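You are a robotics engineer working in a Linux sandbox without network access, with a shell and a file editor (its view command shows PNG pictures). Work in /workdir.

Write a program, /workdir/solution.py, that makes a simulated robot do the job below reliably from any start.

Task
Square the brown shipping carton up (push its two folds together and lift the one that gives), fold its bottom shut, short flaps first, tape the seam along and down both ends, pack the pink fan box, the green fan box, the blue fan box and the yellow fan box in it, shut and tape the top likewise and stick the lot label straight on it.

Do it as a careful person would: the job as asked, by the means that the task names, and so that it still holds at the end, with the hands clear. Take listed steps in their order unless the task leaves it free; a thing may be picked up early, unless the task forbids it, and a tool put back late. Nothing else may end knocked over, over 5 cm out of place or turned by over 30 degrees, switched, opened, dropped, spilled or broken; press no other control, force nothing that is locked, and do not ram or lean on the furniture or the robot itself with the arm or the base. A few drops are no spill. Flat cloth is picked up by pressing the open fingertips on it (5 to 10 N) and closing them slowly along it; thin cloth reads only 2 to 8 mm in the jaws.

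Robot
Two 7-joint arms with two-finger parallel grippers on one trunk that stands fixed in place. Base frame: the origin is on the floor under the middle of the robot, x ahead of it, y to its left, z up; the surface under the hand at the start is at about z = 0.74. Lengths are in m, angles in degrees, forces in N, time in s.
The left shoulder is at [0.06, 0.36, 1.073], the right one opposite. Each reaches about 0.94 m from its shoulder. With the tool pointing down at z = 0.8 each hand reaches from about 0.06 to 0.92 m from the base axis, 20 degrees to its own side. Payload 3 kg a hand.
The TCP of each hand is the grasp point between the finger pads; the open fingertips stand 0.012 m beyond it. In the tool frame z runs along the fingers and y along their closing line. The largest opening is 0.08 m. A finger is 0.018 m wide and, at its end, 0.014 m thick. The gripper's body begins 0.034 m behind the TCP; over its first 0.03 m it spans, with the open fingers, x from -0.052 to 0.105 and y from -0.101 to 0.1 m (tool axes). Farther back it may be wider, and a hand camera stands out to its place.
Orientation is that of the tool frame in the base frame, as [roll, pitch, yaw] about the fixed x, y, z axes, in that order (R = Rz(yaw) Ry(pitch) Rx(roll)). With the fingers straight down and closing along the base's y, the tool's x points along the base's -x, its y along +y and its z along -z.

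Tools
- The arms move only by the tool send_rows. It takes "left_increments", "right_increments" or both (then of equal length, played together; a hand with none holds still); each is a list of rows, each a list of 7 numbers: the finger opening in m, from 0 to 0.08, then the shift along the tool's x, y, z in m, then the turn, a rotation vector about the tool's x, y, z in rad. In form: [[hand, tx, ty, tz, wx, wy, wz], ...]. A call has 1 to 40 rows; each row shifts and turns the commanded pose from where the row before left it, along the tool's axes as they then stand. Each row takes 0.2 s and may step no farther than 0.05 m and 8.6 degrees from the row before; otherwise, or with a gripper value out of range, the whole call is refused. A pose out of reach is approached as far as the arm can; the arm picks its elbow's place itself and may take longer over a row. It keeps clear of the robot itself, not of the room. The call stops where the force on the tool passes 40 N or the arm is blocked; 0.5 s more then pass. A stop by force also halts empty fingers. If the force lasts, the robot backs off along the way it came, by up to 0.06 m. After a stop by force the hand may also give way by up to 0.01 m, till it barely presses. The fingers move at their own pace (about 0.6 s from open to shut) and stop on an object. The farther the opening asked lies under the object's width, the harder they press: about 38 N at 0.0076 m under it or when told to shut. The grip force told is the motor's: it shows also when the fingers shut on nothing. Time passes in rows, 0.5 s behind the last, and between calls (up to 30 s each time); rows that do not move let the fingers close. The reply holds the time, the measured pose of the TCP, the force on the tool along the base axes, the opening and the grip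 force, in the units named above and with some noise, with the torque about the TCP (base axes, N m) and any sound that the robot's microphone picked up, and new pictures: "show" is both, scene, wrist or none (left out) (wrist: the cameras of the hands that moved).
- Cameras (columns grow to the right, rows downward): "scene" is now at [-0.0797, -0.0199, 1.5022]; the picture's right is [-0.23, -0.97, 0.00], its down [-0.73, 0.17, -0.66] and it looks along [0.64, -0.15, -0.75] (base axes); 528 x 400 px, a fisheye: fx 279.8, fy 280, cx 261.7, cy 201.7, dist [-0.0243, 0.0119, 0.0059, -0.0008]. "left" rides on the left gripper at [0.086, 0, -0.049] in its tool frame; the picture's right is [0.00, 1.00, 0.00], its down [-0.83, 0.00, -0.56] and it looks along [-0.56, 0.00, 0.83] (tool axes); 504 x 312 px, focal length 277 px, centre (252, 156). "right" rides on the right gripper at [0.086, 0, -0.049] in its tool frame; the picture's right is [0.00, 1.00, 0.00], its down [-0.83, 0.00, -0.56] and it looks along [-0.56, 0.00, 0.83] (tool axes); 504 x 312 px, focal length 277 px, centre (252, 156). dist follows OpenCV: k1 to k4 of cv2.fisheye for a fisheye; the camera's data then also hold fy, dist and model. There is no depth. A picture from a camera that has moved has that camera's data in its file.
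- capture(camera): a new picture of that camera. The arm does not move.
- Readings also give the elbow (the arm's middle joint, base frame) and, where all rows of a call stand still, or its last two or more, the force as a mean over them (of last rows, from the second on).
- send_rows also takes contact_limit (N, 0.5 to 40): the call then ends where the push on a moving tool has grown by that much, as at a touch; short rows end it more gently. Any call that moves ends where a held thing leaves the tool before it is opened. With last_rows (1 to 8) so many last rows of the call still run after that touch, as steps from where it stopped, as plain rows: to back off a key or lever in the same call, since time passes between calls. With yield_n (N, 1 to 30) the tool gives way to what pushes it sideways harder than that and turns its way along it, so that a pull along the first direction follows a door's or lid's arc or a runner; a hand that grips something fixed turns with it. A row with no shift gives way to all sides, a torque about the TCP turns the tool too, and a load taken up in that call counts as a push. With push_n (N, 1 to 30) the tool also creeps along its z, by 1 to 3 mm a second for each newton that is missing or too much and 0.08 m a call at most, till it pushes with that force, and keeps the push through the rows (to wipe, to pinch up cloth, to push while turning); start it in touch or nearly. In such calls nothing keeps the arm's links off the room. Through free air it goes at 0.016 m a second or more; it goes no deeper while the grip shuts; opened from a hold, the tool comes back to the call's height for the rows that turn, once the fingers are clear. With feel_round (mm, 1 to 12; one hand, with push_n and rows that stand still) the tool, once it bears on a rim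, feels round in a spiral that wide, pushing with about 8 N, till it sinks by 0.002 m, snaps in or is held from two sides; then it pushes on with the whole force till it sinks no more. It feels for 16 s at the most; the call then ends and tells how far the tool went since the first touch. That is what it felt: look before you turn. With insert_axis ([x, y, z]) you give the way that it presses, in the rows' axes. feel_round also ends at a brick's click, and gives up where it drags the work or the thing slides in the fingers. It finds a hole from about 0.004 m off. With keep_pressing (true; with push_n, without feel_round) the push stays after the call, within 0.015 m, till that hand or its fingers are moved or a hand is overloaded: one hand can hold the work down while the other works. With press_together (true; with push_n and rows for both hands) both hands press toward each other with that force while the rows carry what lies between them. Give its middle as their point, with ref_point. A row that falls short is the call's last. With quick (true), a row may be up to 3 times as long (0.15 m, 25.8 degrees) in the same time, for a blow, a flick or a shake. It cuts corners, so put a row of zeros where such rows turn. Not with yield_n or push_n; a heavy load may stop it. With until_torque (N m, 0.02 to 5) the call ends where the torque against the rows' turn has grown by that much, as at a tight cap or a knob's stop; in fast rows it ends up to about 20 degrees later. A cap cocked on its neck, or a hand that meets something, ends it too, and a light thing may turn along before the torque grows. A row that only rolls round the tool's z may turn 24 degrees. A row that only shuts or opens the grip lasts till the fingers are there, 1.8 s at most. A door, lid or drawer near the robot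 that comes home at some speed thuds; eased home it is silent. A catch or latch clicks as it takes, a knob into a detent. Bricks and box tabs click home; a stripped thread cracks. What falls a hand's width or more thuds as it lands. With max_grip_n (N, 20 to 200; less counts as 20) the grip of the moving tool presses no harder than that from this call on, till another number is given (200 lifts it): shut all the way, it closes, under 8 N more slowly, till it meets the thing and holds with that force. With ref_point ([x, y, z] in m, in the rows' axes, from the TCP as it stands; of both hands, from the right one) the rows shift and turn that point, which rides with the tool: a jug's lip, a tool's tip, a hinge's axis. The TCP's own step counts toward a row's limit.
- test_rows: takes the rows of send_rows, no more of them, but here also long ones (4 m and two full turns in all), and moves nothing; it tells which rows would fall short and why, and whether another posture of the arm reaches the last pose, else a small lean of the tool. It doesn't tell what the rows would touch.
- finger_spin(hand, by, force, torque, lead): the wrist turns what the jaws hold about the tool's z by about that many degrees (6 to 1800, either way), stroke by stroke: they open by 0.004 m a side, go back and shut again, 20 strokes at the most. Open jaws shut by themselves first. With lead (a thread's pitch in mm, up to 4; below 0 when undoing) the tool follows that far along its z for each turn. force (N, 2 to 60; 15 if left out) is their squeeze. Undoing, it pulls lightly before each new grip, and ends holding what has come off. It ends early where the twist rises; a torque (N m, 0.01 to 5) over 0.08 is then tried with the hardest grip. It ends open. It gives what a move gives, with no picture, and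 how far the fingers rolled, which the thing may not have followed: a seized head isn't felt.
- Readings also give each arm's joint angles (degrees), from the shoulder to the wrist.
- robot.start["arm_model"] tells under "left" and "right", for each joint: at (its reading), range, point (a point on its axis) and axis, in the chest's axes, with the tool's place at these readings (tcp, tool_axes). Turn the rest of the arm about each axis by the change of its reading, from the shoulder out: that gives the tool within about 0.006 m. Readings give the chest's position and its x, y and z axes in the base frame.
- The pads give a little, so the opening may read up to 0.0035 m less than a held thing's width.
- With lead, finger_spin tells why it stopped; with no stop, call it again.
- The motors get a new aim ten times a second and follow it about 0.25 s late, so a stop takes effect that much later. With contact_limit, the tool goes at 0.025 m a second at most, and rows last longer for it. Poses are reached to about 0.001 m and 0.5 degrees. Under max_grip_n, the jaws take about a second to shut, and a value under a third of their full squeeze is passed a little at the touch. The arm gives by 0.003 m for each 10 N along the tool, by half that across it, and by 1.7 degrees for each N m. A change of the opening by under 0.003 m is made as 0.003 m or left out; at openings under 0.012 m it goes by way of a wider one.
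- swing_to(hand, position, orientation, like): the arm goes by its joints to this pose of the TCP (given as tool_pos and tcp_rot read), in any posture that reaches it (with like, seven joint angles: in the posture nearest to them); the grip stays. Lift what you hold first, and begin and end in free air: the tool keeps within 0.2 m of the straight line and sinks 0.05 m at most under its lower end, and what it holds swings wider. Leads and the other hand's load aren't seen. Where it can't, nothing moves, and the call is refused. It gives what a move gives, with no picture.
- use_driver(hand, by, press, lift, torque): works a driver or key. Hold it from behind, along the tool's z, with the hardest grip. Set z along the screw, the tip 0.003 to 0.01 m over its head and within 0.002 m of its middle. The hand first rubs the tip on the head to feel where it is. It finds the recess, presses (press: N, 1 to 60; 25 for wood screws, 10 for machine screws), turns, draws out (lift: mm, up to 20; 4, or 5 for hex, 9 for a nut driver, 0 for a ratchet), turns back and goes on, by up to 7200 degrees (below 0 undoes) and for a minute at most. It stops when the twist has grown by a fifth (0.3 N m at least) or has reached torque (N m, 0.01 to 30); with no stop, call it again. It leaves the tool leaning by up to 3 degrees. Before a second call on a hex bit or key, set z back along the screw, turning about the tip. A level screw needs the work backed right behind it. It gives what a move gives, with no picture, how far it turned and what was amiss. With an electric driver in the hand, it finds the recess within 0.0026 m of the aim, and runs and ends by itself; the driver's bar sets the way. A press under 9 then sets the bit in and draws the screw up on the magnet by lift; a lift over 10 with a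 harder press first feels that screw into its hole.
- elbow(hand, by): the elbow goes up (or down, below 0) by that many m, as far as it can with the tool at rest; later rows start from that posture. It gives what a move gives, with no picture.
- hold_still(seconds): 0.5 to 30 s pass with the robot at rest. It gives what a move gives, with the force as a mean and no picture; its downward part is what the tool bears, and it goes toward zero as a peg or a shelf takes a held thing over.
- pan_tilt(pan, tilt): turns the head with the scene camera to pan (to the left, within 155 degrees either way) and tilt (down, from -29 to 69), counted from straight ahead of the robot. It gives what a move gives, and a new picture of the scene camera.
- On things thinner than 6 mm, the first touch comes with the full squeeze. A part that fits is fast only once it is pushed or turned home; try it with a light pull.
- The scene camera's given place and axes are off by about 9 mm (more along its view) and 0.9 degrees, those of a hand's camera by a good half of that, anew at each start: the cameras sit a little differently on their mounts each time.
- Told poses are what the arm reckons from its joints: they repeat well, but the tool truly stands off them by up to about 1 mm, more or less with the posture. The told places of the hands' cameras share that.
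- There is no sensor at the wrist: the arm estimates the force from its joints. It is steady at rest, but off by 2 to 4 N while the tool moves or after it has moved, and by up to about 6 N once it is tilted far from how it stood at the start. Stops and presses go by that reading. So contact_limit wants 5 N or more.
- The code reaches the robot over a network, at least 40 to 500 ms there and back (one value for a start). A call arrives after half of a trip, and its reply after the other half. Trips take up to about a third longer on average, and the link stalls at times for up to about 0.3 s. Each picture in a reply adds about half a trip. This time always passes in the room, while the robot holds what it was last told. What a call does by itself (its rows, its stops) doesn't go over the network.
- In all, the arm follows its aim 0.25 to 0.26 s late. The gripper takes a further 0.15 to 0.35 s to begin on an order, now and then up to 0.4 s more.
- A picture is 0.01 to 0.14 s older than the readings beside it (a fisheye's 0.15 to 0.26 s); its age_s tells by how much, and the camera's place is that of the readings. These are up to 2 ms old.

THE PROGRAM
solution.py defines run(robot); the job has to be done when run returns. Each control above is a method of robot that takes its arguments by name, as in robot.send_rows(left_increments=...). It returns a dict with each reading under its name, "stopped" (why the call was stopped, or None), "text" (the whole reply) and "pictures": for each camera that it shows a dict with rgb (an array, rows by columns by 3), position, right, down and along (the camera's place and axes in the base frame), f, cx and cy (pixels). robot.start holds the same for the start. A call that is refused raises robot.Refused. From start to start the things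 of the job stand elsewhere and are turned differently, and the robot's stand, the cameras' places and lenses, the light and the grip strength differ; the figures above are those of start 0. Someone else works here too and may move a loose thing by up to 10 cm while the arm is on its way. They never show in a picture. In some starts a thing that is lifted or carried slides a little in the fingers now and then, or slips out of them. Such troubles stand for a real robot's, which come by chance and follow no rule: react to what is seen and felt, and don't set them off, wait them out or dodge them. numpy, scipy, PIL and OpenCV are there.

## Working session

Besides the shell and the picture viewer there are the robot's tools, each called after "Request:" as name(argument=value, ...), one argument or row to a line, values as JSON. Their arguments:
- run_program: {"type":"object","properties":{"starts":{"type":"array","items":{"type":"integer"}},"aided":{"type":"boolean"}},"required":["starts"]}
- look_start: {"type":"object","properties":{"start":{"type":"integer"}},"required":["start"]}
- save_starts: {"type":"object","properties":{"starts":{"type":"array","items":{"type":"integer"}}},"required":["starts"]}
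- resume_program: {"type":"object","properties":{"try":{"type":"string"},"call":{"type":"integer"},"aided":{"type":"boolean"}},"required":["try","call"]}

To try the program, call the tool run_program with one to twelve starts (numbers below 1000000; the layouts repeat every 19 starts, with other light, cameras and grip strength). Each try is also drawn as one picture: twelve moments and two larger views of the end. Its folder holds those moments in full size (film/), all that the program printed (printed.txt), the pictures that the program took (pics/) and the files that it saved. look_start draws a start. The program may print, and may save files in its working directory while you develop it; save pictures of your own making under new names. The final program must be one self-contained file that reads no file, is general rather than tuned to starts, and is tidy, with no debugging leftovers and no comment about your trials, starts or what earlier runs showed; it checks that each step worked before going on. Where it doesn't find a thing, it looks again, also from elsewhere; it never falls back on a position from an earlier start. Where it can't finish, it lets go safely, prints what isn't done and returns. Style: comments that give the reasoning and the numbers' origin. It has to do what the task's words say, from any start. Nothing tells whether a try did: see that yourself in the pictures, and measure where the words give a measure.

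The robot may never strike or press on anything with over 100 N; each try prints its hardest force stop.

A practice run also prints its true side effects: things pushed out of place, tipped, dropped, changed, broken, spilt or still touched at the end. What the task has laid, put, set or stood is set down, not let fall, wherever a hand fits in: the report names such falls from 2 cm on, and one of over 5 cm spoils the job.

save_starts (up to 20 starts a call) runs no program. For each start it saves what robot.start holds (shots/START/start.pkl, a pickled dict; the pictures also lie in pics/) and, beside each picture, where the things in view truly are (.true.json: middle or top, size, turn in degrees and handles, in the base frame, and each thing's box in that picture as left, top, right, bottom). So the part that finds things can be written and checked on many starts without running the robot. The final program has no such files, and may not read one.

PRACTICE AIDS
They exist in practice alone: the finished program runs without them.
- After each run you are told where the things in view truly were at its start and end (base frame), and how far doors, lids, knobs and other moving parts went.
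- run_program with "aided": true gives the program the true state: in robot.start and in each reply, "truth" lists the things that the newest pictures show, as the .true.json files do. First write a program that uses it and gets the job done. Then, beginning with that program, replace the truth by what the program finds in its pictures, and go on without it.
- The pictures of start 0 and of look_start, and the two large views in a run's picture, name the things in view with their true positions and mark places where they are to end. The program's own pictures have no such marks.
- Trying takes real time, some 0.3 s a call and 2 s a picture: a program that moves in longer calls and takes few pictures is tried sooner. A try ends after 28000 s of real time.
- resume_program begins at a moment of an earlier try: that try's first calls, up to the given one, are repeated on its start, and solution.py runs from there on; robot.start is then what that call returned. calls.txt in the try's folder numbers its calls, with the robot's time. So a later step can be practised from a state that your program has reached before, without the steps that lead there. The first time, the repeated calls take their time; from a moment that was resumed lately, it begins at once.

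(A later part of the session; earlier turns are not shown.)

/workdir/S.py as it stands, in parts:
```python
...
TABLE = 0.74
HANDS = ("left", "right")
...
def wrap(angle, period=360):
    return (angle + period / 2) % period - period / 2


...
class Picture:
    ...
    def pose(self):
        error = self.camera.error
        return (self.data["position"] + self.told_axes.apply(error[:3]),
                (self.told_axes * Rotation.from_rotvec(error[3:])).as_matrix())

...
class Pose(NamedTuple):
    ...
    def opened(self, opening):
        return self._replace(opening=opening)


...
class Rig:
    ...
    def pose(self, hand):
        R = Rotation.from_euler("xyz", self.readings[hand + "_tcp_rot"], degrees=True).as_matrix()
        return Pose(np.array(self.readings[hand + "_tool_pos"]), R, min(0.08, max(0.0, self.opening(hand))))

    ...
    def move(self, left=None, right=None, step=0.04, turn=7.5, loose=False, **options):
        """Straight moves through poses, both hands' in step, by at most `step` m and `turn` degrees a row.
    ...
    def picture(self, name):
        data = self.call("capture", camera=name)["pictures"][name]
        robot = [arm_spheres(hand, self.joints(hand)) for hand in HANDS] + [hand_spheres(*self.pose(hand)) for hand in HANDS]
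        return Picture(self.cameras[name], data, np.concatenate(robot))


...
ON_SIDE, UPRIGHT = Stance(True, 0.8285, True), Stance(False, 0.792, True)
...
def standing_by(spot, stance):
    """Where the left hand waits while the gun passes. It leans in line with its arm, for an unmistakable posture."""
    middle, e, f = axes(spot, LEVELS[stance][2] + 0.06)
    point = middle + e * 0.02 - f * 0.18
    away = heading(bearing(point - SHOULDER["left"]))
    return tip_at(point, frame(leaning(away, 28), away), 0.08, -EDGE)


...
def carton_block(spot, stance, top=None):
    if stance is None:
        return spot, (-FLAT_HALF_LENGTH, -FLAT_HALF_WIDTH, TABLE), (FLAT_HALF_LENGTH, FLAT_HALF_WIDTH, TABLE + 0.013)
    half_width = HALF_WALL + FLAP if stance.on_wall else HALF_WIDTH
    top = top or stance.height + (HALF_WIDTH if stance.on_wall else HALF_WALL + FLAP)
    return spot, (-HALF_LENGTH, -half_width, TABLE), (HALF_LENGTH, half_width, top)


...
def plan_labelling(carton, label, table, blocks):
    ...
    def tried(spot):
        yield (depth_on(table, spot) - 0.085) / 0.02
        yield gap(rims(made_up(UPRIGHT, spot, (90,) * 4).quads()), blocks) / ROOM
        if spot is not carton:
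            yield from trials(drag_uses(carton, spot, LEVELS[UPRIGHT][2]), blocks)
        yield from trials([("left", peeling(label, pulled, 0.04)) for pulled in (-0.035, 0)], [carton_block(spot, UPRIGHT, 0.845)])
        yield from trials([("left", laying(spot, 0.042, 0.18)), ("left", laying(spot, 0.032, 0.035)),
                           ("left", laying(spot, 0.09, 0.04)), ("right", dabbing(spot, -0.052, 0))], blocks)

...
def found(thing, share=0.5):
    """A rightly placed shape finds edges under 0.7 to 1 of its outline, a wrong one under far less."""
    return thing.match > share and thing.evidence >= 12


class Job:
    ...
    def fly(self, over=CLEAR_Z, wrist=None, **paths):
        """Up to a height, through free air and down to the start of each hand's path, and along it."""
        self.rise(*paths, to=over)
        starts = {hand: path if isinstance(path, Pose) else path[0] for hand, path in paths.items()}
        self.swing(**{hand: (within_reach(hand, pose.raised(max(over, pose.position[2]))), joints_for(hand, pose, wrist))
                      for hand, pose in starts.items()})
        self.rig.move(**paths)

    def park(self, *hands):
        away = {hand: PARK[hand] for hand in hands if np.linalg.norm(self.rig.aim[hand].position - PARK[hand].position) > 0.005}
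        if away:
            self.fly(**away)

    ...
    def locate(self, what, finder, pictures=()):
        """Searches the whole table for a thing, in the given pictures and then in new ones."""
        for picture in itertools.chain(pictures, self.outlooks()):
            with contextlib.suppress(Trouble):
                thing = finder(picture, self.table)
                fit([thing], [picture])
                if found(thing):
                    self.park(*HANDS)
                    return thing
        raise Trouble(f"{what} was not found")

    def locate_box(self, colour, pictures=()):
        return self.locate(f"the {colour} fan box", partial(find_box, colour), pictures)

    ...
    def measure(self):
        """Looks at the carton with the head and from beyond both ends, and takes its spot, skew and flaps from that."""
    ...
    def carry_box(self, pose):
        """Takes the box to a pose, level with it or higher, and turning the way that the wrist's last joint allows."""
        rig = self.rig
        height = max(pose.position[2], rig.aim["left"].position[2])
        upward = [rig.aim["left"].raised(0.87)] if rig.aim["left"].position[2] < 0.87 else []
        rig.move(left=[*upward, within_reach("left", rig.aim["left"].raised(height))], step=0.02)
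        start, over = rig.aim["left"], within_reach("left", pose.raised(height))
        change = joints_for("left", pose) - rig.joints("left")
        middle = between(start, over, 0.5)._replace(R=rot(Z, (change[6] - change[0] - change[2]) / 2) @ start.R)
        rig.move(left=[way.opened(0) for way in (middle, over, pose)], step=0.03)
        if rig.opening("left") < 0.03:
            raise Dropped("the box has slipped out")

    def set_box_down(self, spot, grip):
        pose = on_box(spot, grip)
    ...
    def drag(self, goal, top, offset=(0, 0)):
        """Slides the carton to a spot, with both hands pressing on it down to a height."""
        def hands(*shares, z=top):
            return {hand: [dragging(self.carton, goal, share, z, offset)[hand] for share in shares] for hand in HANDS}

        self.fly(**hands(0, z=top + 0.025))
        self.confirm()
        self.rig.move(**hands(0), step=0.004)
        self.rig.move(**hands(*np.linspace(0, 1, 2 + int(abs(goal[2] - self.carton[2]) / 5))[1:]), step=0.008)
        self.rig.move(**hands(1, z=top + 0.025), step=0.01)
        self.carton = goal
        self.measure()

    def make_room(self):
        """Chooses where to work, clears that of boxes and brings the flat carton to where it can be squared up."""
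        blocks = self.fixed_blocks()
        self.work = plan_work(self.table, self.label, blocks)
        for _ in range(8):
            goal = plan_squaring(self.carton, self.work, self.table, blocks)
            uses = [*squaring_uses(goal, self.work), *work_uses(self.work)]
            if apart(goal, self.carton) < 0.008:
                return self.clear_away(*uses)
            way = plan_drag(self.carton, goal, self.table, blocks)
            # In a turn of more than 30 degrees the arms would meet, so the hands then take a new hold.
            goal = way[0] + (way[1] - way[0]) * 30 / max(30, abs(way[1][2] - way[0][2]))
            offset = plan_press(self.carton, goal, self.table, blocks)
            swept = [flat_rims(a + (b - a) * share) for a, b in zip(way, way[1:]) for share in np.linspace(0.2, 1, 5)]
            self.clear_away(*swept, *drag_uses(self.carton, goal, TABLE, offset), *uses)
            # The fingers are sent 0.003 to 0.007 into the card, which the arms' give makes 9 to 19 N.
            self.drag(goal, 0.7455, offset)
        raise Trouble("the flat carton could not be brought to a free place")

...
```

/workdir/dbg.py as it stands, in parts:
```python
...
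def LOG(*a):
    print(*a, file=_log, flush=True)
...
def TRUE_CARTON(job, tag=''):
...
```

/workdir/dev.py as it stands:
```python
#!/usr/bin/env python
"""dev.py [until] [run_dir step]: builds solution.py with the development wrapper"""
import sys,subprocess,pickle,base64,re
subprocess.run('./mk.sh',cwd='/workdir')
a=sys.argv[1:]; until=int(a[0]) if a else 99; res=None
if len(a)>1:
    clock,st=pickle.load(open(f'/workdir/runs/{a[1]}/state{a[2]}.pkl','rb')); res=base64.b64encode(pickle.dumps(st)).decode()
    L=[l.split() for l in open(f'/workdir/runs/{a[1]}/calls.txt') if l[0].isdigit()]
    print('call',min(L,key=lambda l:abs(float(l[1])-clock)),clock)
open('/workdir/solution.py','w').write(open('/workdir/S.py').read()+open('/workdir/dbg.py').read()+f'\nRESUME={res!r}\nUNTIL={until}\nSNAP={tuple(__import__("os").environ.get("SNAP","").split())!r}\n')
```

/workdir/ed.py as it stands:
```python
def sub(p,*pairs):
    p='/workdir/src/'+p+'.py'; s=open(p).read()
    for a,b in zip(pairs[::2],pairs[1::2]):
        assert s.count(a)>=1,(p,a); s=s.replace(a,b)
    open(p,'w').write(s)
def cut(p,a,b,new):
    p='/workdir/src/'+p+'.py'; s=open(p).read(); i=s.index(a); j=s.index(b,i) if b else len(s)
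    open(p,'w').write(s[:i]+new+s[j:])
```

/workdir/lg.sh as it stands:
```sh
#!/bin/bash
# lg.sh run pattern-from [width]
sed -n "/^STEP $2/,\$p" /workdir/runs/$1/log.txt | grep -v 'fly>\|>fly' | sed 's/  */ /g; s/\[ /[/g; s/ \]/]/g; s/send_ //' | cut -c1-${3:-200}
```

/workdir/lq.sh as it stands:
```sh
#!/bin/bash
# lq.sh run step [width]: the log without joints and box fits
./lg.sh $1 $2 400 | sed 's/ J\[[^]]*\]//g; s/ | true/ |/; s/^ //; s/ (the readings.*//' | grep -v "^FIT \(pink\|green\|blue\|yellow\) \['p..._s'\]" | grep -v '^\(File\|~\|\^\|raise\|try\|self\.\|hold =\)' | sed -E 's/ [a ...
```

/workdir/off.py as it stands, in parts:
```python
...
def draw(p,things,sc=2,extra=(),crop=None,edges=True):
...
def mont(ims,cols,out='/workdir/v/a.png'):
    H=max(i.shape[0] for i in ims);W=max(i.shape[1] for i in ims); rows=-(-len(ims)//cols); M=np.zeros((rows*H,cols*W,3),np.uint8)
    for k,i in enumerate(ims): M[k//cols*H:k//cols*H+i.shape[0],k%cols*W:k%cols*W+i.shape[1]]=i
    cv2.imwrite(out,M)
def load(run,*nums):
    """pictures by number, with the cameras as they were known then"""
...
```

```bash
cd /workdir; ./lq.sh 101_start35 1 200 | grep -v "pick_box\|carry_box\|set_box\|FIT pink\|FIT green\|FIT blue" | head -48 | cut -c1-175; echo; ./lq.sh 101_start35 5 200 | head -42 | cut -c1-175
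```

```text
STEP 1 square the carton up 51.2 cpu 4 carton [0.5394 -0.1785 176.] work None
89.2 glide:1377 L [0.436 0.26 1.1] F[1 1 -2] o0.066 
108.3 glide:1377 L [0.416 0.013 1.101] F[0 -1 -2] o0.066 
145.5 glide:1377 L [0.584 0.32 1.101] F[0 0 -2] o0.066 
FIT card ['p023_s'] [0.54 -0.1789 175.874] m0.99 n168 | None None None bw=178.0 lw=2.0 rw=2.0
165.7 drag:1615 L [0.461 -0.088 0.766] F[-1 3 10] o0.000 R [0.472 -0.262 0.764] F[-6 -1 17] o0.000 
169.2 drag:1616 L [0.47 -0.046 0.766] F[-5 0 11] o0.000 R [0.396 -0.202 0.764] F[8 -4 11] o0.000 
170.5 drag:1617 L [0.471 -0.044 0.784] F[0 0 -2] o0.000 R [0.392 -0.202 0.784] F[0 0 -2] o0.000 
172.8 glide:1377 L [0.47 -0.042 1.1] F[0 0 -2] o0.000 R [0.391 -0.204 1.101] F[1 0 -1] o0.000 
FIT card ['p024_s', 'p025_l', 'p026_r'] [0.5009 -0.1604 151.6397] m0.97 n960 | None None None bw=178.0 lw=2.0 rw=2.0
182.6 glide:1377 L [0.508 0.025 1.099] F[0 0 -2] o0.080 R [0.474 -0.351 1.1] F[-1 0 -1] o0.080 
FIT card ['p028_s'] [0.5002 -0.1601 151.5849] m0.87 n205 | None None None bw=178.0 lw=2.0 rw=2.0
203.0 drag:1615 L [0.483 -0.096 0.767] F[-1 4 14] o0.000 R [0.498 -0.271 0.765] F[-6 -2 15] o0.000 
206.4 drag:1616 L [0.473 -0.084 0.767] F[2 2 12] o0.000 R [0.401 -0.244 0.765] F[11 -6 15] o0.000 
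207.7 drag:1617 L [0.472 -0.084 0.785] F[2 1 -2] o0.000 R [0.394 -0.242 0.783] F[0 0 -1] o0.000 
210.0 glide:1377 L [0.474 -0.084 1.1] F[1 0 -1] o0.000 R [0.392 -0.245 1.1] F[0 1 -2] o0.000 
FIT card ['p029_s', 'p030_l', 'p031_r'] [0.4636 -0.1509 131.0258] m0.99 n1033 | None None None bw=178.0 lw=2.0 rw=2.0
219.7 glide:1377 L [0.468 0.04 1.101] F[0 0 -1] o0.079 R [0.436 -0.337 1.1] F[1 1 0] o0.080 
FIT card ['p033_s'] [0.463 -0.1508 130.9639] m0.99 n270 | None None None bw=178.0 lw=2.0 rw=2.0
242.0 drag:1615 L [0.46 -0.065 0.767] F[1 0 0] o0.000 R [0.471 -0.24 0.766] F[-1 -1 0] o0.000 STOP stopped in row 7 (right hand): the force on the tool passed its limit at 40 
LETGO .Trouble: a move ended early (stopped in row 7 (right hand): the force on the tool passed its limit at 40 N
243.5 let_go:1406 L [0.454 -0.057 0.805] F[0 0 -1] o0.000 
244.9 let_go:1406 R [0.471 -0.24 0.806] F[0 0 -3] o0.000 
247.3 glide:1377 L [0.453 -0.058 1.1] F[1 0 -3] o0.000 
255.4 glide:1377 R [0.472 -0.24 1.1] F[-1 0 -1] o0.000 
FIT card ['p034_s', 'p035_l', 'p036_r'] [0.4639 -0.151 131.2195] m0.98 n1032 | None None None bw=178.0 lw=2.0 rw=2.0
270.5 glide:1377 L [0.48 0.037 1.1] F[0 0 -1] o0.080 R [0.448 -0.34 1.101] F[0 0 -1] o0.080 
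FIT card ['p038_s'] [0.4632 -0.1507 131.14] m0.99 n272 | None None None bw=178.0 lw=2.0 rw=2.0
292.2 drag:1615 L [0.459 -0.065 0.766] F[1 4 13] o0.000 R [0.472 -0.241 0.766] F[-7 -1 19] o0.000 
295.7 drag:1616 L [0.459 -0.062 0.766] F[-3 6 14] o0.000 R [0.388 -0.223 0.765] F[14 -5 17] o0.000 
297.0 drag:1617 L [0.461 -0.062 0.785] F[2 0 -2] o0.000 R [0.381 -0.222 0.784] F[1 0 -3] o0.000 
300.0 glide:1377 L [0.462 -0.062 1.1] F[1 0 0] o0.000 R [0.382 -0.222 1.101] F[0 0 0] o0.000 
FIT card ['p039_s', 'p040_l', 'p041_r'] [0.4428 -0.1485 118.3234] m0.98 n995 | [0.402, -0.073, 0.742] -62.0 0 bw=178.0 lw=2.0 rw=2.0
310.1 glide:1377 L [0.436 0.048 1.1] F[1 0 -1] o0.080 R [0.403 -0.329 1.1] F[0 0 -1] o0.079 
FIT card ['p043_s'] [0.4427 -0.1483 118.0538] m0.92 n216 | [0.402, -0.073, 0.742] -62.0 0 bw=178.0 lw=2.0 rw=2.0
330.9 drag:1615 L [0.447 -0.062 0.766] F[1 2 13] o0.000 R [0.442 -0.238 0.766] F[-5 -3 21] o0.000 
333.1 drag:1616 L [0.45 -0.059 0.766] F[-2 2 13] o0.000 R [0.396 -0.225 0.766] F[12 -4 17] o0.000 
334.4 drag:1617 L [0.451 -0.058 0.785] F[1 0 -2] o0.000 R [0.389 -0.224 0.784] F[-1 0 -1] o0.000 
336.7 glide:1377 L [0.451 -0.059 1.101] F[0 -1 -2] o0.000 R [0.389 -0.224 1.101] F[0 0 -1] o0.000 
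FIT card ['p044_s', 'p045_l', 'p046_r'] [0.4342 -0.1451 111.0205] m0.99 n976 | [0.404, -0.066, 0.742] -69.0 0 bw=178.0 lw=2.0 rw=2.0
346.5 glide:1377 L [0.434 0.048 1.1] F[1 0 -3] o0.080 R [0.402 -0.329 1.1] F[0 0 -2] o0.080 
FIT card ['p048_s'] [0.4342 -0.1452 110.7572] m0.94 n232 | [0.404, -0.066, 0.742] -69.0 0 bw=178.0 lw=2.0 rw=2.0
367.5 drag:1615 L [0.445 -0.059 0.766] F[0 3 12] o0.000 R [0.428 -0.235 0.766] F[-6 -2 20] o0.000 
369.4 drag:1616 L [0.445 -0.058 0.766] F[0 1 12] o0.000 R [0.401 -0.228 0.766] F[12 -4 15] o0.000 
370.6 drag:1617 L [0.445 -0.056 0.785] F[1 1 -3] o0.000 R [0.393 -0.226 0.784] F[-1 0 -2] o0.000 
373.1 glide:1377 L [0.445 -0.057 1.101] F[0 0 -1] o0.000 R [0.394 -0.227 1.101] F[0 0 -1] o0.000 
FIT card ['p049_s', 'p050_l', 'p051_r'] [0.4271 -0.1432 106.2182] m0.99 n1012 | [0.403, -0.061, 0.742] -74.0 0 bw=178.0 lw=2.0 rw=2.0
382.7 glide:1377 L [0.434 0.048 1.099] F[1 -1 -2] o0.080 R [0.4 -0.328 1.1] F[0 -2 -3] o0.079 

STEP 5 tape the bottom 622.4 cpu 25 carton [0.4308 -0.1994 89.9023] work [0.428 -0.2 90.]
632.6 sight_gun:1809 R [0.38 -0.577 0.92] F[-1 1 0] o0.050 
FIT gun ['p074_r', 'p075_s'] [0.5008 -0.5404 8.7572] m0.91 n222 | [0.5, -0.541, 0.769] 9.0 0 
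636.2 sight_gun:1809 R [0.379 -0.576 0.814] F[-2 0 1] o0.050 
FIT gun ['p076_r', 'p077_s'] [0.5007 -0.541 8.3911] m0.81 n93 | [0.5, -0.541, 0.769] 9.0 0 
639.5 pick_gun:1828 R [0.379 -0.576 0.768] F[-1 0 0] o0.050 
643.0 pick_gun:1829 R [0.379 -0.576 0.768] F[0 -1 0] o0.022 G20 
650.3 pick_gun:1831 R [0.593 -0.544 1.012] F[-2 1 -5] o0.022 
652.2 pick_gun:1832 R [0.593 -0.544 1.012] F[-2 1 -4] o0.022 G40 
653.6 tape:1947 R [0.593 -0.545 1.072] F[-1 0 -5] o0.022 
656.7 measure_hold:1841 R [0.331 -0.595 1.207] F[0 1 -6] o0.022 
661.5 measure_hold:1844 L [0.399 -0.167 1.348] F[2 1 -1] o0.080 R [0.36 -0.386 1.276] F[0 -1 -5] o0.022 
664.2 measure_hold:1846 L [0.431 -0.01 1.146] F[0 1 -1] o0.080 R [0.33 -0.595 1.206] F[0 1 -5] o0.022 
FIT gun ['p078_l'] [81.8655 -0.13 0.0028] m0.49 n61 | [0.362, -0.298, 1.18] 86.0 88 TRUEHOLD 82.9 -0.1293 0.0017
FIT card ['p079_s'] [0.4318 -0.1986 90.0349 1.8709 85.4359 47.8175 87.9336 47.8921] m0.94 n277 | [0.344, -0.199, 0.876] -90.0 90 bbf=47.3 bw=90.4 fbf=46.5 ftf=1.4 lbf=91.6 lw=
676.2 tape_from_left:1923 R [0.466 -0.062 1.197] F[0 0 -6] o0.022 
683.7 hold_carton:1893 L [0.428 -0.275 0.951] F[-1 4 29] o0.080 
FIT card ['p080_l', 'p081_r'] [0.4478 -0.2137 97.5905] m0.60 n47 | [0.359, -0.226, 0.883] -81.0 90 bbf=90.3 bw=91.8 fbf=76.4 ftf=-3.4 lbf=91.2 lw=88.2 rbf=91.5 rw=88.2
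686.6 start_strip:1910 R [0.426 -0.044 1.152] F[0 0 -5] o0.022 
695.3 start_strip:1911 R [0.439 -0.14 1.172] F[-1 7 -6] o0.023 rip 
702.0 start_strip:1911 R [0.443 -0.162 1.221] F[-2 5 -7] o0.022 rip 
703.2 start_strip:1914 R [0.444 -0.171 1.215] F[-1 7 -5] o0.022 
704.1 start_strip:1914 R [0.444 -0.17 1.213] F[-2 6 -2] o0.022 
705.0 start_strip:1914 R [0.444 -0.169 1.212] F[-2 3 1] o0.022 
705.9 start_strip:1914 R [0.444 -0.168 1.211] F[0 2 4] o0.022 
706.7 start_strip:1914 R [0.444 -0.167 1.207] F[-2 5 3] o0.022 
707.6 start_strip:1914 R [0.443 -0.165 1.202] F[-1 5 -3] o0.022 rip 
710.5 release_carton:1899 L [0.301 -0.292 0.97] F[0 0 3] o0.080 
712.4 glide:1377 L [0.267 -0.22 1.004] F[2 0 -1] o0.080 
FIT card ['p082_r'] [0.3474 -0.2251 85.1732] m0.68 n26 | [0.265, -0.233, 0.867] -95.0 82 bbf=53.1 bw=92.2 fbf=38.6 ftf=1.3 lbf=91.0 lw=87.8 rbf=91.3 rw=87.8
LETGO <run_path>.Trouble: the carton is not where it was ['tape:1956', 'tape_from_left:1925', 'follow_carton:1883']
714.1 let_go:1406 L [0.262 -0.206 1.041] F[2 0 -2] o0.080 
715.6 glide:1377 R [0.444 -0.168 1.3] F[-2 -1 -4] o0.022 snap 
717.1 release_carton:1899 L [0.233 -0.211 1.026] F[2 2 -1] o0.080 SHORT left hand out of reach, approached as far as the arm can row 4 (row 4: the arm would meet the other arm
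722.8 return_gun:1857 R [0.585 -0.547 1.053] F[-1 0 -4] o0.022 
725.2 return_gun:1859 R [0.586 -0.547 1.02] F[0 1 -2] o0.022 
727.1 return_gun:1860 R [0.586 -0.546 1.02] F[0 1 -4] o0.022 G20 
735.0 return_gun:1861 R [0.381 -0.581 0.774] F[-2 -1 6] o0.022 
738.1 return_gun:1862 R [0.382 -0.581 0.774] F[-1 0 1] o0.050 G0 
740.6 glide:1377 R [0.377 -0.579 1.099] F[0 0 -1] o0.050 
741.6 glide:1377 L [0.233 -0.211 1.101] F[0 0 -1] o0.080 
FIT card ['p083_s', 'p084_l', 'p085_r'] [0.3731 -0.2437 86.8495 3.8909 95.6823 37.4574 77.9713 60.9727] m0.74 n513 | [0.285, -0.235, 0.872] -94.0 88 bbf=53.1 bw=92.3 fbf=38.6 
```

```bash
cd /workdir; grep "hold_carton\|fly" runs/101_start35/log.txt | awk '$1>660 && $1<690' | cut -c1-170; grep "hold_carton" runs/101_start32/log.txt | head -4 | cut -c1-170; cat > k63.py <<'EOF'
from off import *
P=load('101_start35',79,80,81,82); mont([draw(p,[],1) for p in P],2)
EOF
python k63.py
```

```text
  668.4 swing tape>fly:1390 L [ 0.251 -0.182  1.1  ] F[1 0 0] o0.080 J[  83   -8  -12  133   -4   27 -178]   
  670.9 send_ tape>fly:1392 L [ 0.252 -0.181  1.004] F[2 1 0] o0.080 J[  82    1  -12  139    1   12 -181]   
  678.0 swing hold_carton>fly:1390 L [ 0.43  -0.274  1.02 ] F[-1  1 -1] o0.080 J[ 104   33  -46  108   22   12 -170]   
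  678.8 send_ hold_carton>fly:1392 L [ 0.43  -0.273  1.019] F[-1  1  0] o0.080 J[ 105   33  -47  109   22   12 -169]   
  683.7 send_ start_strip>hold_carton:1893 L [ 0.428 -0.275  0.951] F[-1  4 29] o0.080 J[ 104   43  -45  108   28    6 -161]   
  384.8 swing hold_carton>fly:1390 L [ 0.496 -0.254  1.019] F[0 0 0] o0.080 J[  77   29  -24  106   10    9 -174]   
  385.6 send_ hold_carton>fly:1392 L [ 0.497 -0.254  1.019] F[0 0 0] o0.080 J[  78   29  -25  106    9    9 -173]   
  390.5 send_ start_strip>hold_carton:1893 L [ 0.497 -0.257  0.943] F[ 1 -4 19] o0.079 J[  86   40  -33  104   14    4 -162]   
  462.1 swing hold_carton>fly:1390 L [ 0.501 -0.114  1.019] F[-2  0  1] o0.080 J[  51   11   -5  130   -6    0 -173]   
```

View /workdir/v/a.png

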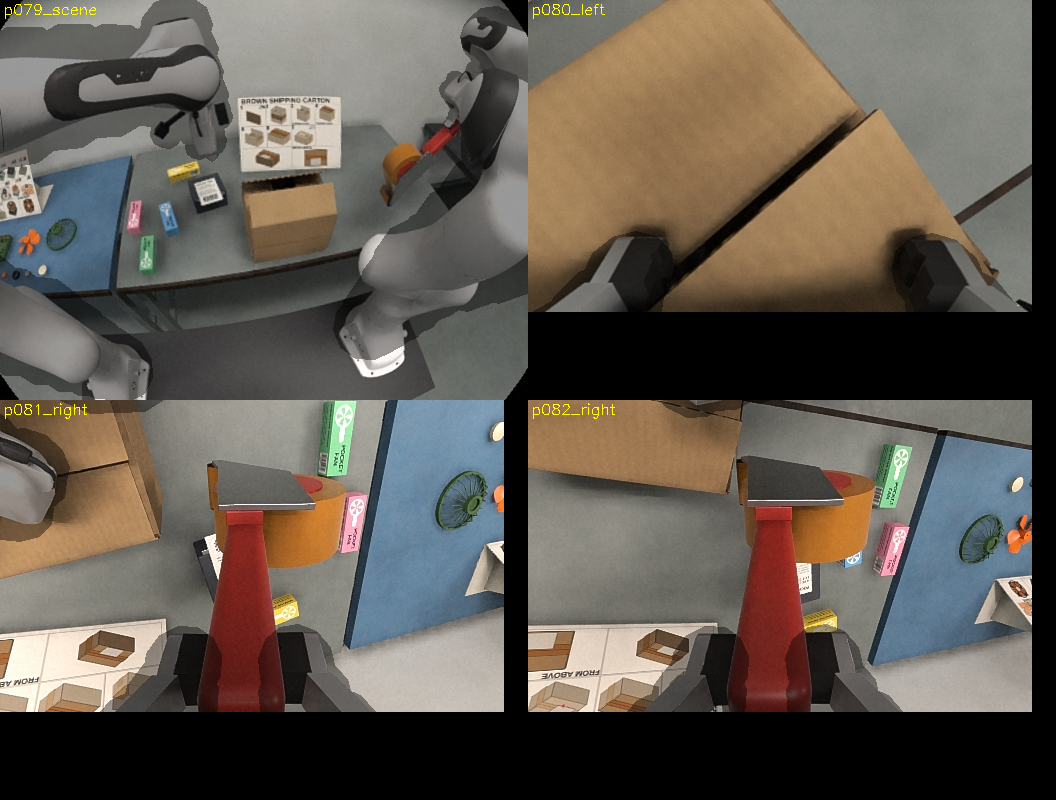

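```bash
cd /workdir; cat > e102.py <<'EOF'
from ed import *
sub('g_job', '''                if found(thing):
                    self.park(*HANDS)''', '''                if found(thing):
                    self.park(*HANDS)''')
sub('g_job', '''        return self.locate(f"the {colour} fan box", partial(find_box, colour), pictures)''',
'''        """Of a box's two headings, the one nearer to ahead suits the wrist's last joint."""
        box = self.locate(f"the {colour} fan box", partial(find_box, colour), pictures)
        box.values[2] = wrap(box.values[2] + 10, 180) - 10
        return box''')
sub('g_job', '''        rig.move(left=[way.opened(0) for way in (middle, over, pose)], step=0.03)
''', '''        try:
            rig.move(left=[way.opened(0) for way in (middle, over, pose)], step=0.03)
        except FellShort:
            self.fly(left=pose.opened(0))
''')
sub('g_job', '''        self.rig.move(**hands(0), step=0.004)
''', '''        self.rig.move(**hands(0, z=top + 0.01), step=0.005)
        self.rig.move(**hands(0), step=0.002)
''')
sub('g_job', '''        for _ in range(8):
            goal = plan_squaring''', '''        for _ in range(12):  # the fingers slip on the card, so a drag may go only half of its way
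            goal = plan_squaring''')
sub('f_plan', '''for pulled in (-0.035, 0)], [carton_block(spot, UPRIGHT, 0.845)])''', '''for pulled in (-0.035, 0)], [carton_block(spot, UPRIGHT, 0.845)], 0.04)''')
EOF
python e102.py; cat ex.py; cat > x70.py <<'EOF'
def exp(job):
    rig = job.rig
    job.park('right')
    for yaw, along in ((50, -0.075), (50, -0.06), (35, -0.075)):
        LOG('VARIANT', yaw, along)
        job.fly(left=standing_by(job.carton, job.stance))
        holder = partial(holding, job.carton, job.stance, along=along)
        job.fly(left=holder(0.075, yaw=yaw), over=TABLE, wrist=-175)
        for h in (0.05, 0.035, 0.02, 0.005, -0.008):
            rig.move(left=holder(h, yaw=yaw), step=0.005); TRUE_CARTON(job, h)
            if yaw == 50 and along == -0.075: rig.picture('left')
        rig.move(left=holder(-0.012), step=0.005, turn=3); TRUE_CARTON(job, 'turned')
        rig.move(left=holder(0.075, yaw=yaw), step=0.005); TRUE_CARTON(job, 'lifted')
        job.measure(); job.park('right')
EOF
./ex.py x70.py 101_start35 5
```

```text
#!/usr/bin/env python
"""ex.py file [run_dir step]: solution.py = S + dbg + an experiment (defines exp(job))"""
import sys,subprocess
subprocess.run(['./dev.py','99',*sys.argv[2:]],cwd='/workdir')
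s=open('/workdir/solution.py').read()
s=s.replace("    for i, (name, step) in enumerate(steps):\n        if i < first","    LOG('STEP 0'); return exp(job)\n    for i, (name, step) in enumerate(steps):\n        if i < first")
open('/workdir/solution.py','w').write(s+'\n'+open(sys.argv[1]).read())
call ['291', '622.4', 's', 'send_rows'] 622.4
```

Request:
resume_program(
  try="101_start35",
  call=291,
  aided=true,
)

```text
start 35: the program crashed; ended at 703 s after 63 calls; force stops 1, the hardest at 40 N; side effects: none; picture: runs/102_start35/film.png
truly, at the start (base frame, m): pink fan box middle [0.431, 0.01, 0.759], turned -11.0 degrees; brown shipping carton inside top [0.451, -0.217, 0.828], turned -4.0 degrees; green fan box middle [0.467, 0.1, 0.759], turned 6.0 degrees; blue fan box middle [0.566, 0.188, 0.759], turned -166.0 degrees; yellow fan box middle [0.808, 0.133, 0.759], turned -78.0 degrees; lot label middle [0.616, 0.032, 0.815], turned -78.0 degrees; brown shipping carton left wall middle [0.419, -0.17, 0.749], turned to 2.0 degrees (shut 90.0, open 0.0); brown shipping carton front bottom flap middle [0.448, -0.266, 0.742], turned to 0.0 degrees (shut 90.0, open 0.0); brown shipping carton left bottom flap middle [0.413, -0.26, 0.749], turned to 0.0 degrees (shut 90.0, open 0.0); brown shipping carton back wall middle [0.624, -0.184, 0.752], turned to 178.0 degrees (shut 90.0, open 0.0); brown shipping carton back bottom flap middle [0.617, -0.278, 0.752], turned to 0.0 degrees (shut 90.0, open 0.0); brown shipping carton front top flap middle [0.461, -0.079, 0.742], turned to 0.0 degrees (shut 90.0, open 0.0); brown shipping carton left top flap middle [0.426, -0.08, 0.749], turned to 0.0 degrees (shut 90.0, open 0.0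); brown shipping carton back top flap middle [0.63, -0.091, 0.752], turned to 0.0 degrees (shut 90.0, open 0.0); label feeder middle [0.642, 0.037, 0.777], turned -78.0 degrees; leaflet middle [0.839, -0.327, 0.873], turned -98.0 degrees
truly, at the end (base frame, m): brown shipping carton middle [0.34, -0.23, 0.876], turned -74.0 degrees; pink fan box middle [0.598, 0.319, 0.759], turned 0.0 degrees; brown shipping carton inside top [0.423, -0.207, 0.921], turned -74.0 degrees; green fan box middle [0.422, 0.259, 0.759], turned 0.0 degrees; yellow fan box middle [0.808, 0.133, 0.759], turned -78.0 degrees; lot label middle [0.616, 0.032, 0.815], turned -78.0 degrees; brown shipping carton front bottom flap middle [0.371, -0.221, 0.955], turned to 50.1 degrees (shut 90.0, open 0.0); brown shipping carton left bottom flap middle [0.402, -0.132, 0.923], turned to 90.8 degrees (shut 90.0, open 0.0); brown shipping carton right bottom flap middle [0.445, -0.283, 0.923], turned to 91.0 degrees (shut 90.0, open 0.0); brown shipping carton back bottom flap middle [0.475, -0.194, 0.954], turned to 51.6 degrees (shut 90.0, open 0.0); brown shipping carton left wall middle [0.391, -0.09, 0.876], turned to 89.3 degrees (shut 90.0, open 0.0); brown shipping carton right wall middle [0.456, -0.325, 0.876], turned to 89.3 degrees (shut 90.0, open 0.0); brown shipping carton front top flap middle [0.341, -0.23, 0.783], turned to 1.4 degrees (shut 90.0, open 0.0); brown shipping carton back wall middle [0.507, -0.185, 0.876], turned to 90.7 degrees (shut 90.0, open 0.0); brown shipping carton left top flap middle [0.391, -0.09, 0.787], turned to 0.2 degrees (shut 90.0, open 0.0); brown shipping carton right top flap middle [0.456, -0.325, 0.787], turned to -0.0 degrees (shut 90.0,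 open 0.0)
truly, parts that move: brown shipping carton left wall turns from 90 (shut) to 0 (open) degrees: 2 at the start, 2 to 134.7 on the way, 89.3 at the end; brown shipping carton front bottom flap turns from 90 (shut) to 0 (open) degrees: 0 at the start, 0 to 88.4 on the way, 50.1 at the end; brown shipping carton left bottom flap turns from 90 (shut) to 0 (open) degrees: 0 at the start, 0 to 150.4 on the way, 90.8 at the end; brown shipping carton back wall turns from 90 (shut) to 0 (open) degrees: 178 at the start, 45.3 to 178 on the way, 90.7 at the end; brown shipping carton back bottom flap turns from 90 (shut) to 0 (open) degrees: 0 at the start, 0 to 90.3 on the way, 51.6 at the end; brown shipping carton front top flap turns from 90 (shut) to 0 (open) degrees: 0 at the start, -1.3 to 10.9 on the way, 1.4 at the end; brown shipping carton left top flap turns from 90 (shut) to 0 (open) degrees: 0 at the start, 0 to 0.4 on the way, 0.2 at the end; brown shipping carton back top flap turns from 90 (shut) to 0 (open) degrees: 0 at the start, -12.5 to 9.7 on the way, 1.2 at the end
Traceback (most recent call last):
  File "solution.py", line 2197, in run
    LOG('STEP 0'); return exp(job)
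                          ~~~^^^^^
  File "solution.py", line 2243, in exp
    job.fly(left=standing_by(job.carton, job.stance))
    ~~~~~~~^^^^^^^^^^^^^^^^^^^^^^^^^^^^^^^^^^^^^^^^^^
  File "solution.py", line 1392, in fly
    self.rig.move(**paths)
    ~~~~~~~~~~~~~^^^^^^^^^
  File "solution.py", line 535, in move
    raise next((kinds[words] for words in kinds if words in stop), Trouble)(f"a move ended early ({stop})")
<run_path>.FellShort: a move ended early (left hand out of reach, approached as far as the arm can)
```

```bash
cd /workdir; grep "VARIANT\|CARTON\|exp:\|SHORT" runs/102_start35/log.txt | sed 's/send_ //; s/run>//' | cut -c1-200; cat > k63.py <<'EOF'
from off import *
P=load('102_start35',0,1,2,3,4); mont([draw(p,[],0.8) for p in P],3)
EOF
python k63.py
```

```text
VARIANT 50 -0.075
  635.1 exp:2247 L [ 0.429 -0.273  0.995] F[-2  2  2] o0.080 J[ 102   35  -44  109   22    9 -169]   
  636.9 exp:2247 L [ 0.429 -0.274  0.981] F[-1  1  5] o0.080 J[ 101   36  -42  109   22    7 -169]   
  638.6 exp:2247 L [ 0.429 -0.273  0.967] F[-2  4  6] o0.080 J[ 100   37  -40  109   23    6 -169]   
     CARTON 0.02 along -0.0147 across 0.0300 z 0.878 yaw -1.9 tilt 90 bbf=73.6 btf=9.7 fbf=56.6 ftf=0.9
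  640.4 exp:2247 L [ 0.43  -0.273  0.958] F[-1  4 14] o0.080 J[  97   37  -37  110   23    3 -170]   
     CARTON 0.005 along -0.0157 across 0.0280 z 0.878 yaw -1.9 tilt 90 bbf=81.4 btf=9.2 fbf=67.3 ftf=1.6
  642.1 exp:2247 L [ 0.429 -0.275  0.951] F[ 0  2 22] o0.080 J[  94   37  -33  110   23    1 -170]   
     CARTON -0.008 along -0.0187 across 0.0200 z 0.88 yaw 1.1 tilt 90 bbf=88.1 btf=8.4 fbf=76.8 ftf=2.3
  644.2 exp:2249 L [ 0.428 -0.275  0.95 ] F[-3  7 29] o0.080 J[ 104   43  -45  108   28    6 -163]   
     CARTON turned along -0.0258 across 0.0110 z 0.884 yaw 9.1 tilt 90 bbf=90.3 btf=7.7 fbf=79.4 ftf=-1.3
  648.8 exp:2250 L [ 0.43  -0.273  1.02 ] F[ 0  1 -2] o0.080 J[ 105   34  -47  109   22   11 -170]   
     CARTON lifted along -0.0298 across 0.0100 z 0.876 yaw 12.1 tilt 90 bbf=51.7 btf=2.0 fbf=46.6 ftf=0.4
VARIANT 50 -0.06
  672.8 exp:2247 L [ 0.451 -0.272  0.994] F[0 0 1] o0.080 J[ 115   52  -63  102   47   21 -171]   
     CARTON 0.05 along 0.0174 across -0.0014 z 0.876 yaw -3.8 tilt 89 bbf=51.2 btf=0.9 fbf=54.4
  674.3 exp:2247 L [ 0.451 -0.271  0.98 ] F[2 0 3] o0.080 J[ 114   52  -61  102   47   20 -171]   
     CARTON 0.035 along 0.0180 across -0.0094 z 0.876 yaw -3.8 tilt 88 bbf=54.2 btf=0.9 fbf=65.2
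  675.7 exp:2247 L [ 0.452 -0.271  0.967] F[2 0 5] o0.080 J[ 114   54  -60  102   50   19 -172]   
     CARTON 0.02 along 0.0188 across -0.0133 z 0.875 yaw -3.8 tilt 89 bbf=62.8 btf=0.9 fbf=74.3
  677.2 exp:2247 L [ 0.451 -0.272  0.957] F[ 2  0 16] o0.080 J[ 114   55  -60  102   48   18 -172]   
     CARTON 0.005 along 0.0188 across -0.0133 z 0.875 yaw -3.8 tilt 89 bbf=69.8 btf=1.6 fbf=81.1
  678.8 exp:2247 L [ 0.45  -0.272  0.951] F[ 1 -1 28] o0.080 J[ 114   57  -60  102   47   18 -171]   
     CARTON -0.008 along 0.0186 across -0.0124 z 0.875 yaw -3.8 tilt 90 bbf=75.5 btf=2.3 fbf=86.5 ftf=10.9
  680.5 exp:2249 L [ 0.45  -0.276  0.948] F[  2 -10  30] o0.080 J[ 117   64  -66   99   46   25 -160]   
     CARTON turned along 0.0024 across -0.0229 z 0.875 yaw 3.2 tilt 90 bbf=77.2 btf=-12.5 fbf=88.4 ftf=10.2
  685.0 exp:2250 L [ 0.45  -0.271  1.019] F[ 0  1 -1] o0.080 J[ 117   51  -66  102   45   24 -170]   
     CARTON lifted along 0.0035 across -0.0135 z 0.876 yaw 4.2 tilt 90 bbf=51.6 btf=1.2 fbf=50.1
VARIANT 35 -0.075
  703.4 exp>fly:1392 L [ 0.244 -0.238  1.094] F[ 1  2 -1] o0.080 J[   5    3   68  124   -6   28 -175]    SHORT left hand out of reach, approached as far as the arm can row 1 (row 1: the arm would mee
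```

View /workdir/v/a.png

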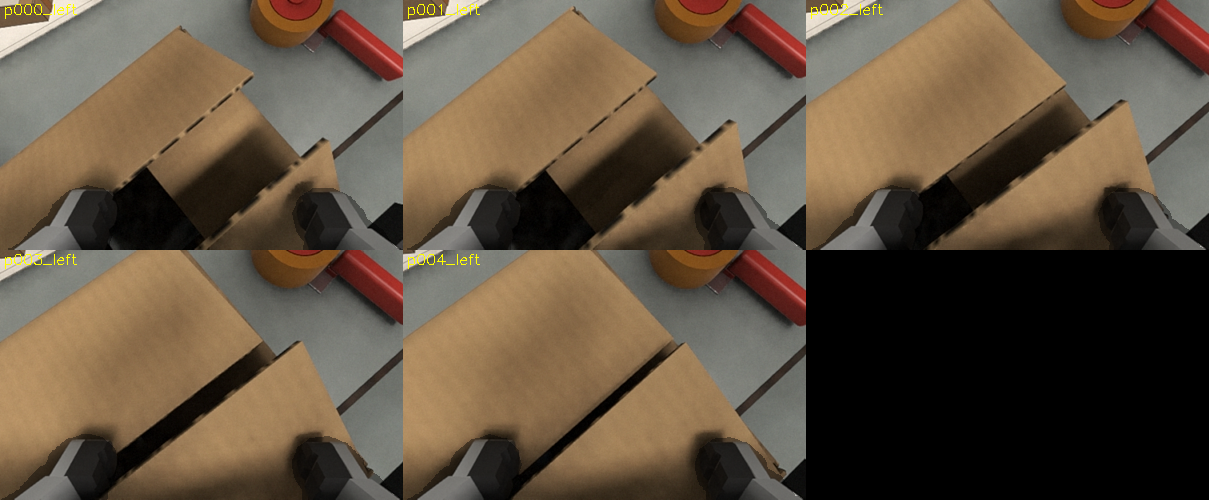

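```bash
cd /workdir; cat k35.py | head -30; cat k61.py; sed -n 1,75p src/d_things.py
```

```text
from k21 import *
import os
def works():
    if os.path.exists('works.pkl'): return pickle.load(open('works.pkl','rb'))
    W={}
    for s in range(19):
        tb,c,g,l,lf,B=layout(s); W[s]=plan_work(tb,l,feeder_blocks(l)+leaflet_blocks(lf)+gun_blocks(g))
    pickle.dump(W,open('works.pkl','wb')); return W
def pair(pl,pr):
    A,B=filled(('left',pl))[0],filled(('right',pr))[0]
    return (np.linalg.norm(A[:,None,:3]-B[None,:,:3],axis=2)-A[:,3:4]-B[None,:,3]).min()
if __name__=='__main__':
  W=works(); print({s:tuple(w.round(2).tolist()) for s,w in W.items()})
  for a,b in ((0,0),(0.03,0.03),(0.04,0.04),(0.05,0),(0,0.05)):
    out=[]
    for s,w in W.items():
        e=heading(w[2]); g=[]
        P=lambda side,st,*k,**kw:on_long_flap(side,w,st,*k,**kw).moved(e*(a if side>0 else -b))
        g.append(min(pair(P(1,BOTTOM_UP,0,off=0.02).moved(Z*z),P(-1,BOTTOM_UP,0,off=0.02).moved(Z*z)) for z in (0,0.1)))
        g.append(min(pair(P(1,BOTTOM_UP,an),P(-1,BOTTOM_UP,an)) for an in (0,20,40,60)))
        g.append(min(pair(P(1,UPRIGHT,0,off=0.02).moved(Z*z),P(-1,UPRIGHT,90,0.05)) for z in (0,0.05,0.1)))
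        g.append(min(pair(P(1,UPRIGHT,an),P(-1,UPRIGHT,90,0.05)) for an in (0,20,40,60)))
        out.append(g)
    out=np.array(out); print(a,b,'min',out.min(0).round(3),'median',np.median(out,0).round(3),'s4',out[4].round(3),'s3',out[3].round(3))
from k48 import *
import k43
hold=np.array((88,-0.138,0.002)); k43.hold=hold
WS=[np.array(w) for w in ((0.5,-0.2,70),(0.565,-0.2,70),(0.535,-0.16,75),(0.468,-0.2,80),(0.594,-0.16,80),(0.498,-0.18,85),(0.6,-0.16,90),(0.434,-0.2,90))]
def gunpts(pr):
    # handle, plate, roll as small spheres in the gun's frame
    P=[(x,-0.017,0,0.016) for x in np.arange(-0.14,-0.02,0.015)]+[(x,y,0.029,0.004) for x in np.arange(-0.02,0.155,0.012) for y in np.arange(-0.06,0.03,0.012)]
    P+=[(0.036+0.032*cosd(a),0.0105+0.032*sind(a),0,0.026) for a in range(0,360,30)]+[(0.1415,-0.0505,z,0.012) for z in (-0.015,0,0.015)]
    P=np.array(P); h=gun_holding(hold)
    return np.column_stack([(P[:,:3]-h.position)@h.R@pr.R.T+pr.position,P[:,3]])
def track(q,poses):
    out=[]
    for p in poses:
        o=[j for j,_ in postures('left',p.position,p.R)]
        q=min(o,key=lambda j:np.abs(j-q).sum()); out.append(fk('left',q)[2])
    return out
def check(along_gun,vias,held_at,turn):
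    res=[]
    for w in WS:
      for st in LEVELS:
        m,e,f=axes(w); pr=rolling(shifted(w,0,0,turn),st,hold,along_gun,ON_SEAM,STEEP,90,5.8)
        G,Rr=gunpts(pr),filled(('right',pr))[0]
        h0=holding(w,st,-0.012,held_at); keys=[h0]+[holding(w,st,h,held_at+a).moved(-f*n) for a,n,h in vias]+[standing_by(w,st)]
        poses=[between(a,b,s) for a,b in zip(keys,keys[1:]) for s in (0,0.25,0.5,0.75)]+keys[-1:]
        S=track(joints_for('left',h0,-160),poses)
        res.append([[gp(s,G) for s in S],[gp(s,Rr) for s in S]])
    r=np.array(res).min(0); print(along_gun,vias,turn,'\n  gun',(r[0]*1000).round().astype(int),'\n  arm',(r[1]*1000).round().astype(int))
if __name__=='__main__':
  check(0.085,[(0,0,0.025)],-0.075,0)
  check(0.108,[(0,0,0.025)],-0.075,0)
  check(0.108,[(0,0,0.02),(0,0.13,0.025)],-0.075,0)
  check(0.108,[(0,0,0.02),(0.02,0.16,0.04)],-0.075,0)
  check(0.085,[(0,0,0.025)],0.06,180)
  check(0.085,[(0,0,0.02),(0,0.13,0.025)],0.06,180)


# ---------------------------------------------------------------- the things' shapes (measured sizes)

TABLE_WIDTH = 1.24
HALF_LENGTH, HALF_WIDTH = 0.1238, 0.0885  # of the made-up carton, outside
HALF_WALL, FLAP, BOARD = 0.0505, 0.0865, 0.0035
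FLAT_HALF_LENGTH, FLAT_HALF_WIDTH = 0.206, 0.1365
CREASE = 0.035  # the upper layer's middle crease lies this far from the flat carton's middle, towards e
BOX_HALF = np.array([0.065, 0.0225, 0.019])
BOX_COLOURS = ("pink", "green", "blue", "yellow")
LABEL_HALF, LABEL_Z = np.array([0.057, 0.038]), 0.815

FLAT_CARTON = np.concatenate([
    cuboid((-FLAT_HALF_LENGTH, -HALF_WALL, TABLE), (FLAT_HALF_LENGTH, HALF_WALL, TABLE + 0.009)),
    cuboid((-CREASE, -FLAT_HALF_WIDTH, TABLE), (0.202, FLAT_HALF_WIDTH, TABLE + BOARD)),
    cuboid((-0.202, -0.1335, TABLE + 0.004), (0.202, 0.1335, TABLE + 0.009)),
    cuboid((-0.202, -FLAT_HALF_WIDTH, TABLE + 0.0095), (CREASE, FLAT_HALF_WIDTH, TABLE + 0.013))])
SHUT_CARTON = cuboid((-HALF_LENGTH, -FLAP, -2 * HALF_WALL), (HALF_LENGTH, FLAP, 0))  # under its top face
FAN_BOX = cuboid(-BOX_HALF, BOX_HALF) + Z * (TABLE + BOX_HALF[2])
# The label's heading runs from its loose end to the back of the feeder.
LABEL = cuboid((*-LABEL_HALF, LABEL_Z), (*LABEL_HALF, LABEL_Z))[4:5]
FEEDER = cuboid((-0.028, -0.06, TABLE), (0.085, 0.06, LABEL_Z))
# The leaflet's board leans back from its foot.
LEAFLET = np.array([[(0, -0.21, TABLE), (0, 0.21, TABLE), (0.13, 0.21, 1.005), (0.13, -0.21, 1.005)]])
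# The gun (handle, roll and tape) lies on its side, heading from handle to nose; its frame's origin is GUN_Z high.
ROLL = np.array([0.036, 0.0105, 0])
GUN = np.concatenate([cuboid((-0.152, -0.0258, -0.015), (-0.0265, -0.0062, 0.015)), drum(*ROLL[:2], 0.054, -0.024, 0.024),
                      [[(0.084, 0.035, -0.024), (0.084, 0.035, 0.024), (0.131, -0.056, 0.024), (0.131, -0.056, -0.024)]]])
GUN_Z = 0.769


def lying(colour, quads, spot=(0, 0, 0)):
    return Thing(colour, lambda values: place(quads, values), spot)


def carried(colour, quads, pose, holding, values, spread):
    """A thing in a hand; `holding(values)` gives the hand's pose in the thing's own frame."""
    def shape(values):
        hand = holding(values)
        return (quads - hand.position) @ hand.R @ pose.R.T + pose.position

    return Thing(colour, shape, values, spread)


class Stance(NamedTuple):
    """How the made-up carton stands: on a long wall or not, the height of its middle, and if the lower end is shut."""
    on_wall: bool
    height: float
    shut: bool


TUBE, BOTTOM_UP = Stance(True, 0.8285, False), Stance(False, 0.8765, False)
ON_SIDE, UPRIGHT = Stance(True, 0.8285, True), Stance(False, 0.792, True)


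def carton_quads(stance, values):
    """Values: the spot, the walls' skew, and how far the upper flaps are folded in (left, near, right, far).

    On a long wall, the upper flaps point at the robot and a positive skew leans the top to the right.
    """
    skew, flaps, half = values[3], values[4:], Z * HALF_WALL
    corners = np.array([(u * HALF_LENGTH + v * HALF_WIDTH * sind(skew), v * HALF_WIDTH * cosd(skew), 0)
                        for u, v in ((1, -1), (1, 1), (-1, 1), (-1, -1))])
    quads = []
    for i, (a, b, angle) in enumerate(zip(corners, np.roll(corners, -1, 0), flaps)):
        quads.append([a - half, b - half, b + half, a + half])
        along = unit(b - a)
        for up, fold in ((Z, angle), (-Z, 90 * stance.shut)):
            hinge = up * (HALF_WALL + BOARD / 2 * sind(fold) - (0 if i % 2 else BOARD))
            p, q = a + hinge + along * BOARD, b + hinge - along * BOARD
            tip = FLAP * (up * cosd(fold) + np.array([-along[1], along[0], 0]) * sind(fold))
            quads.append([p, q, q + tip, p + tip])
    if stance.on_wall:
        return place(np.array(quads) @ rot(X, 90), values) + Z * (TABLE + HALF_WIDTH * cosd(skew))
```

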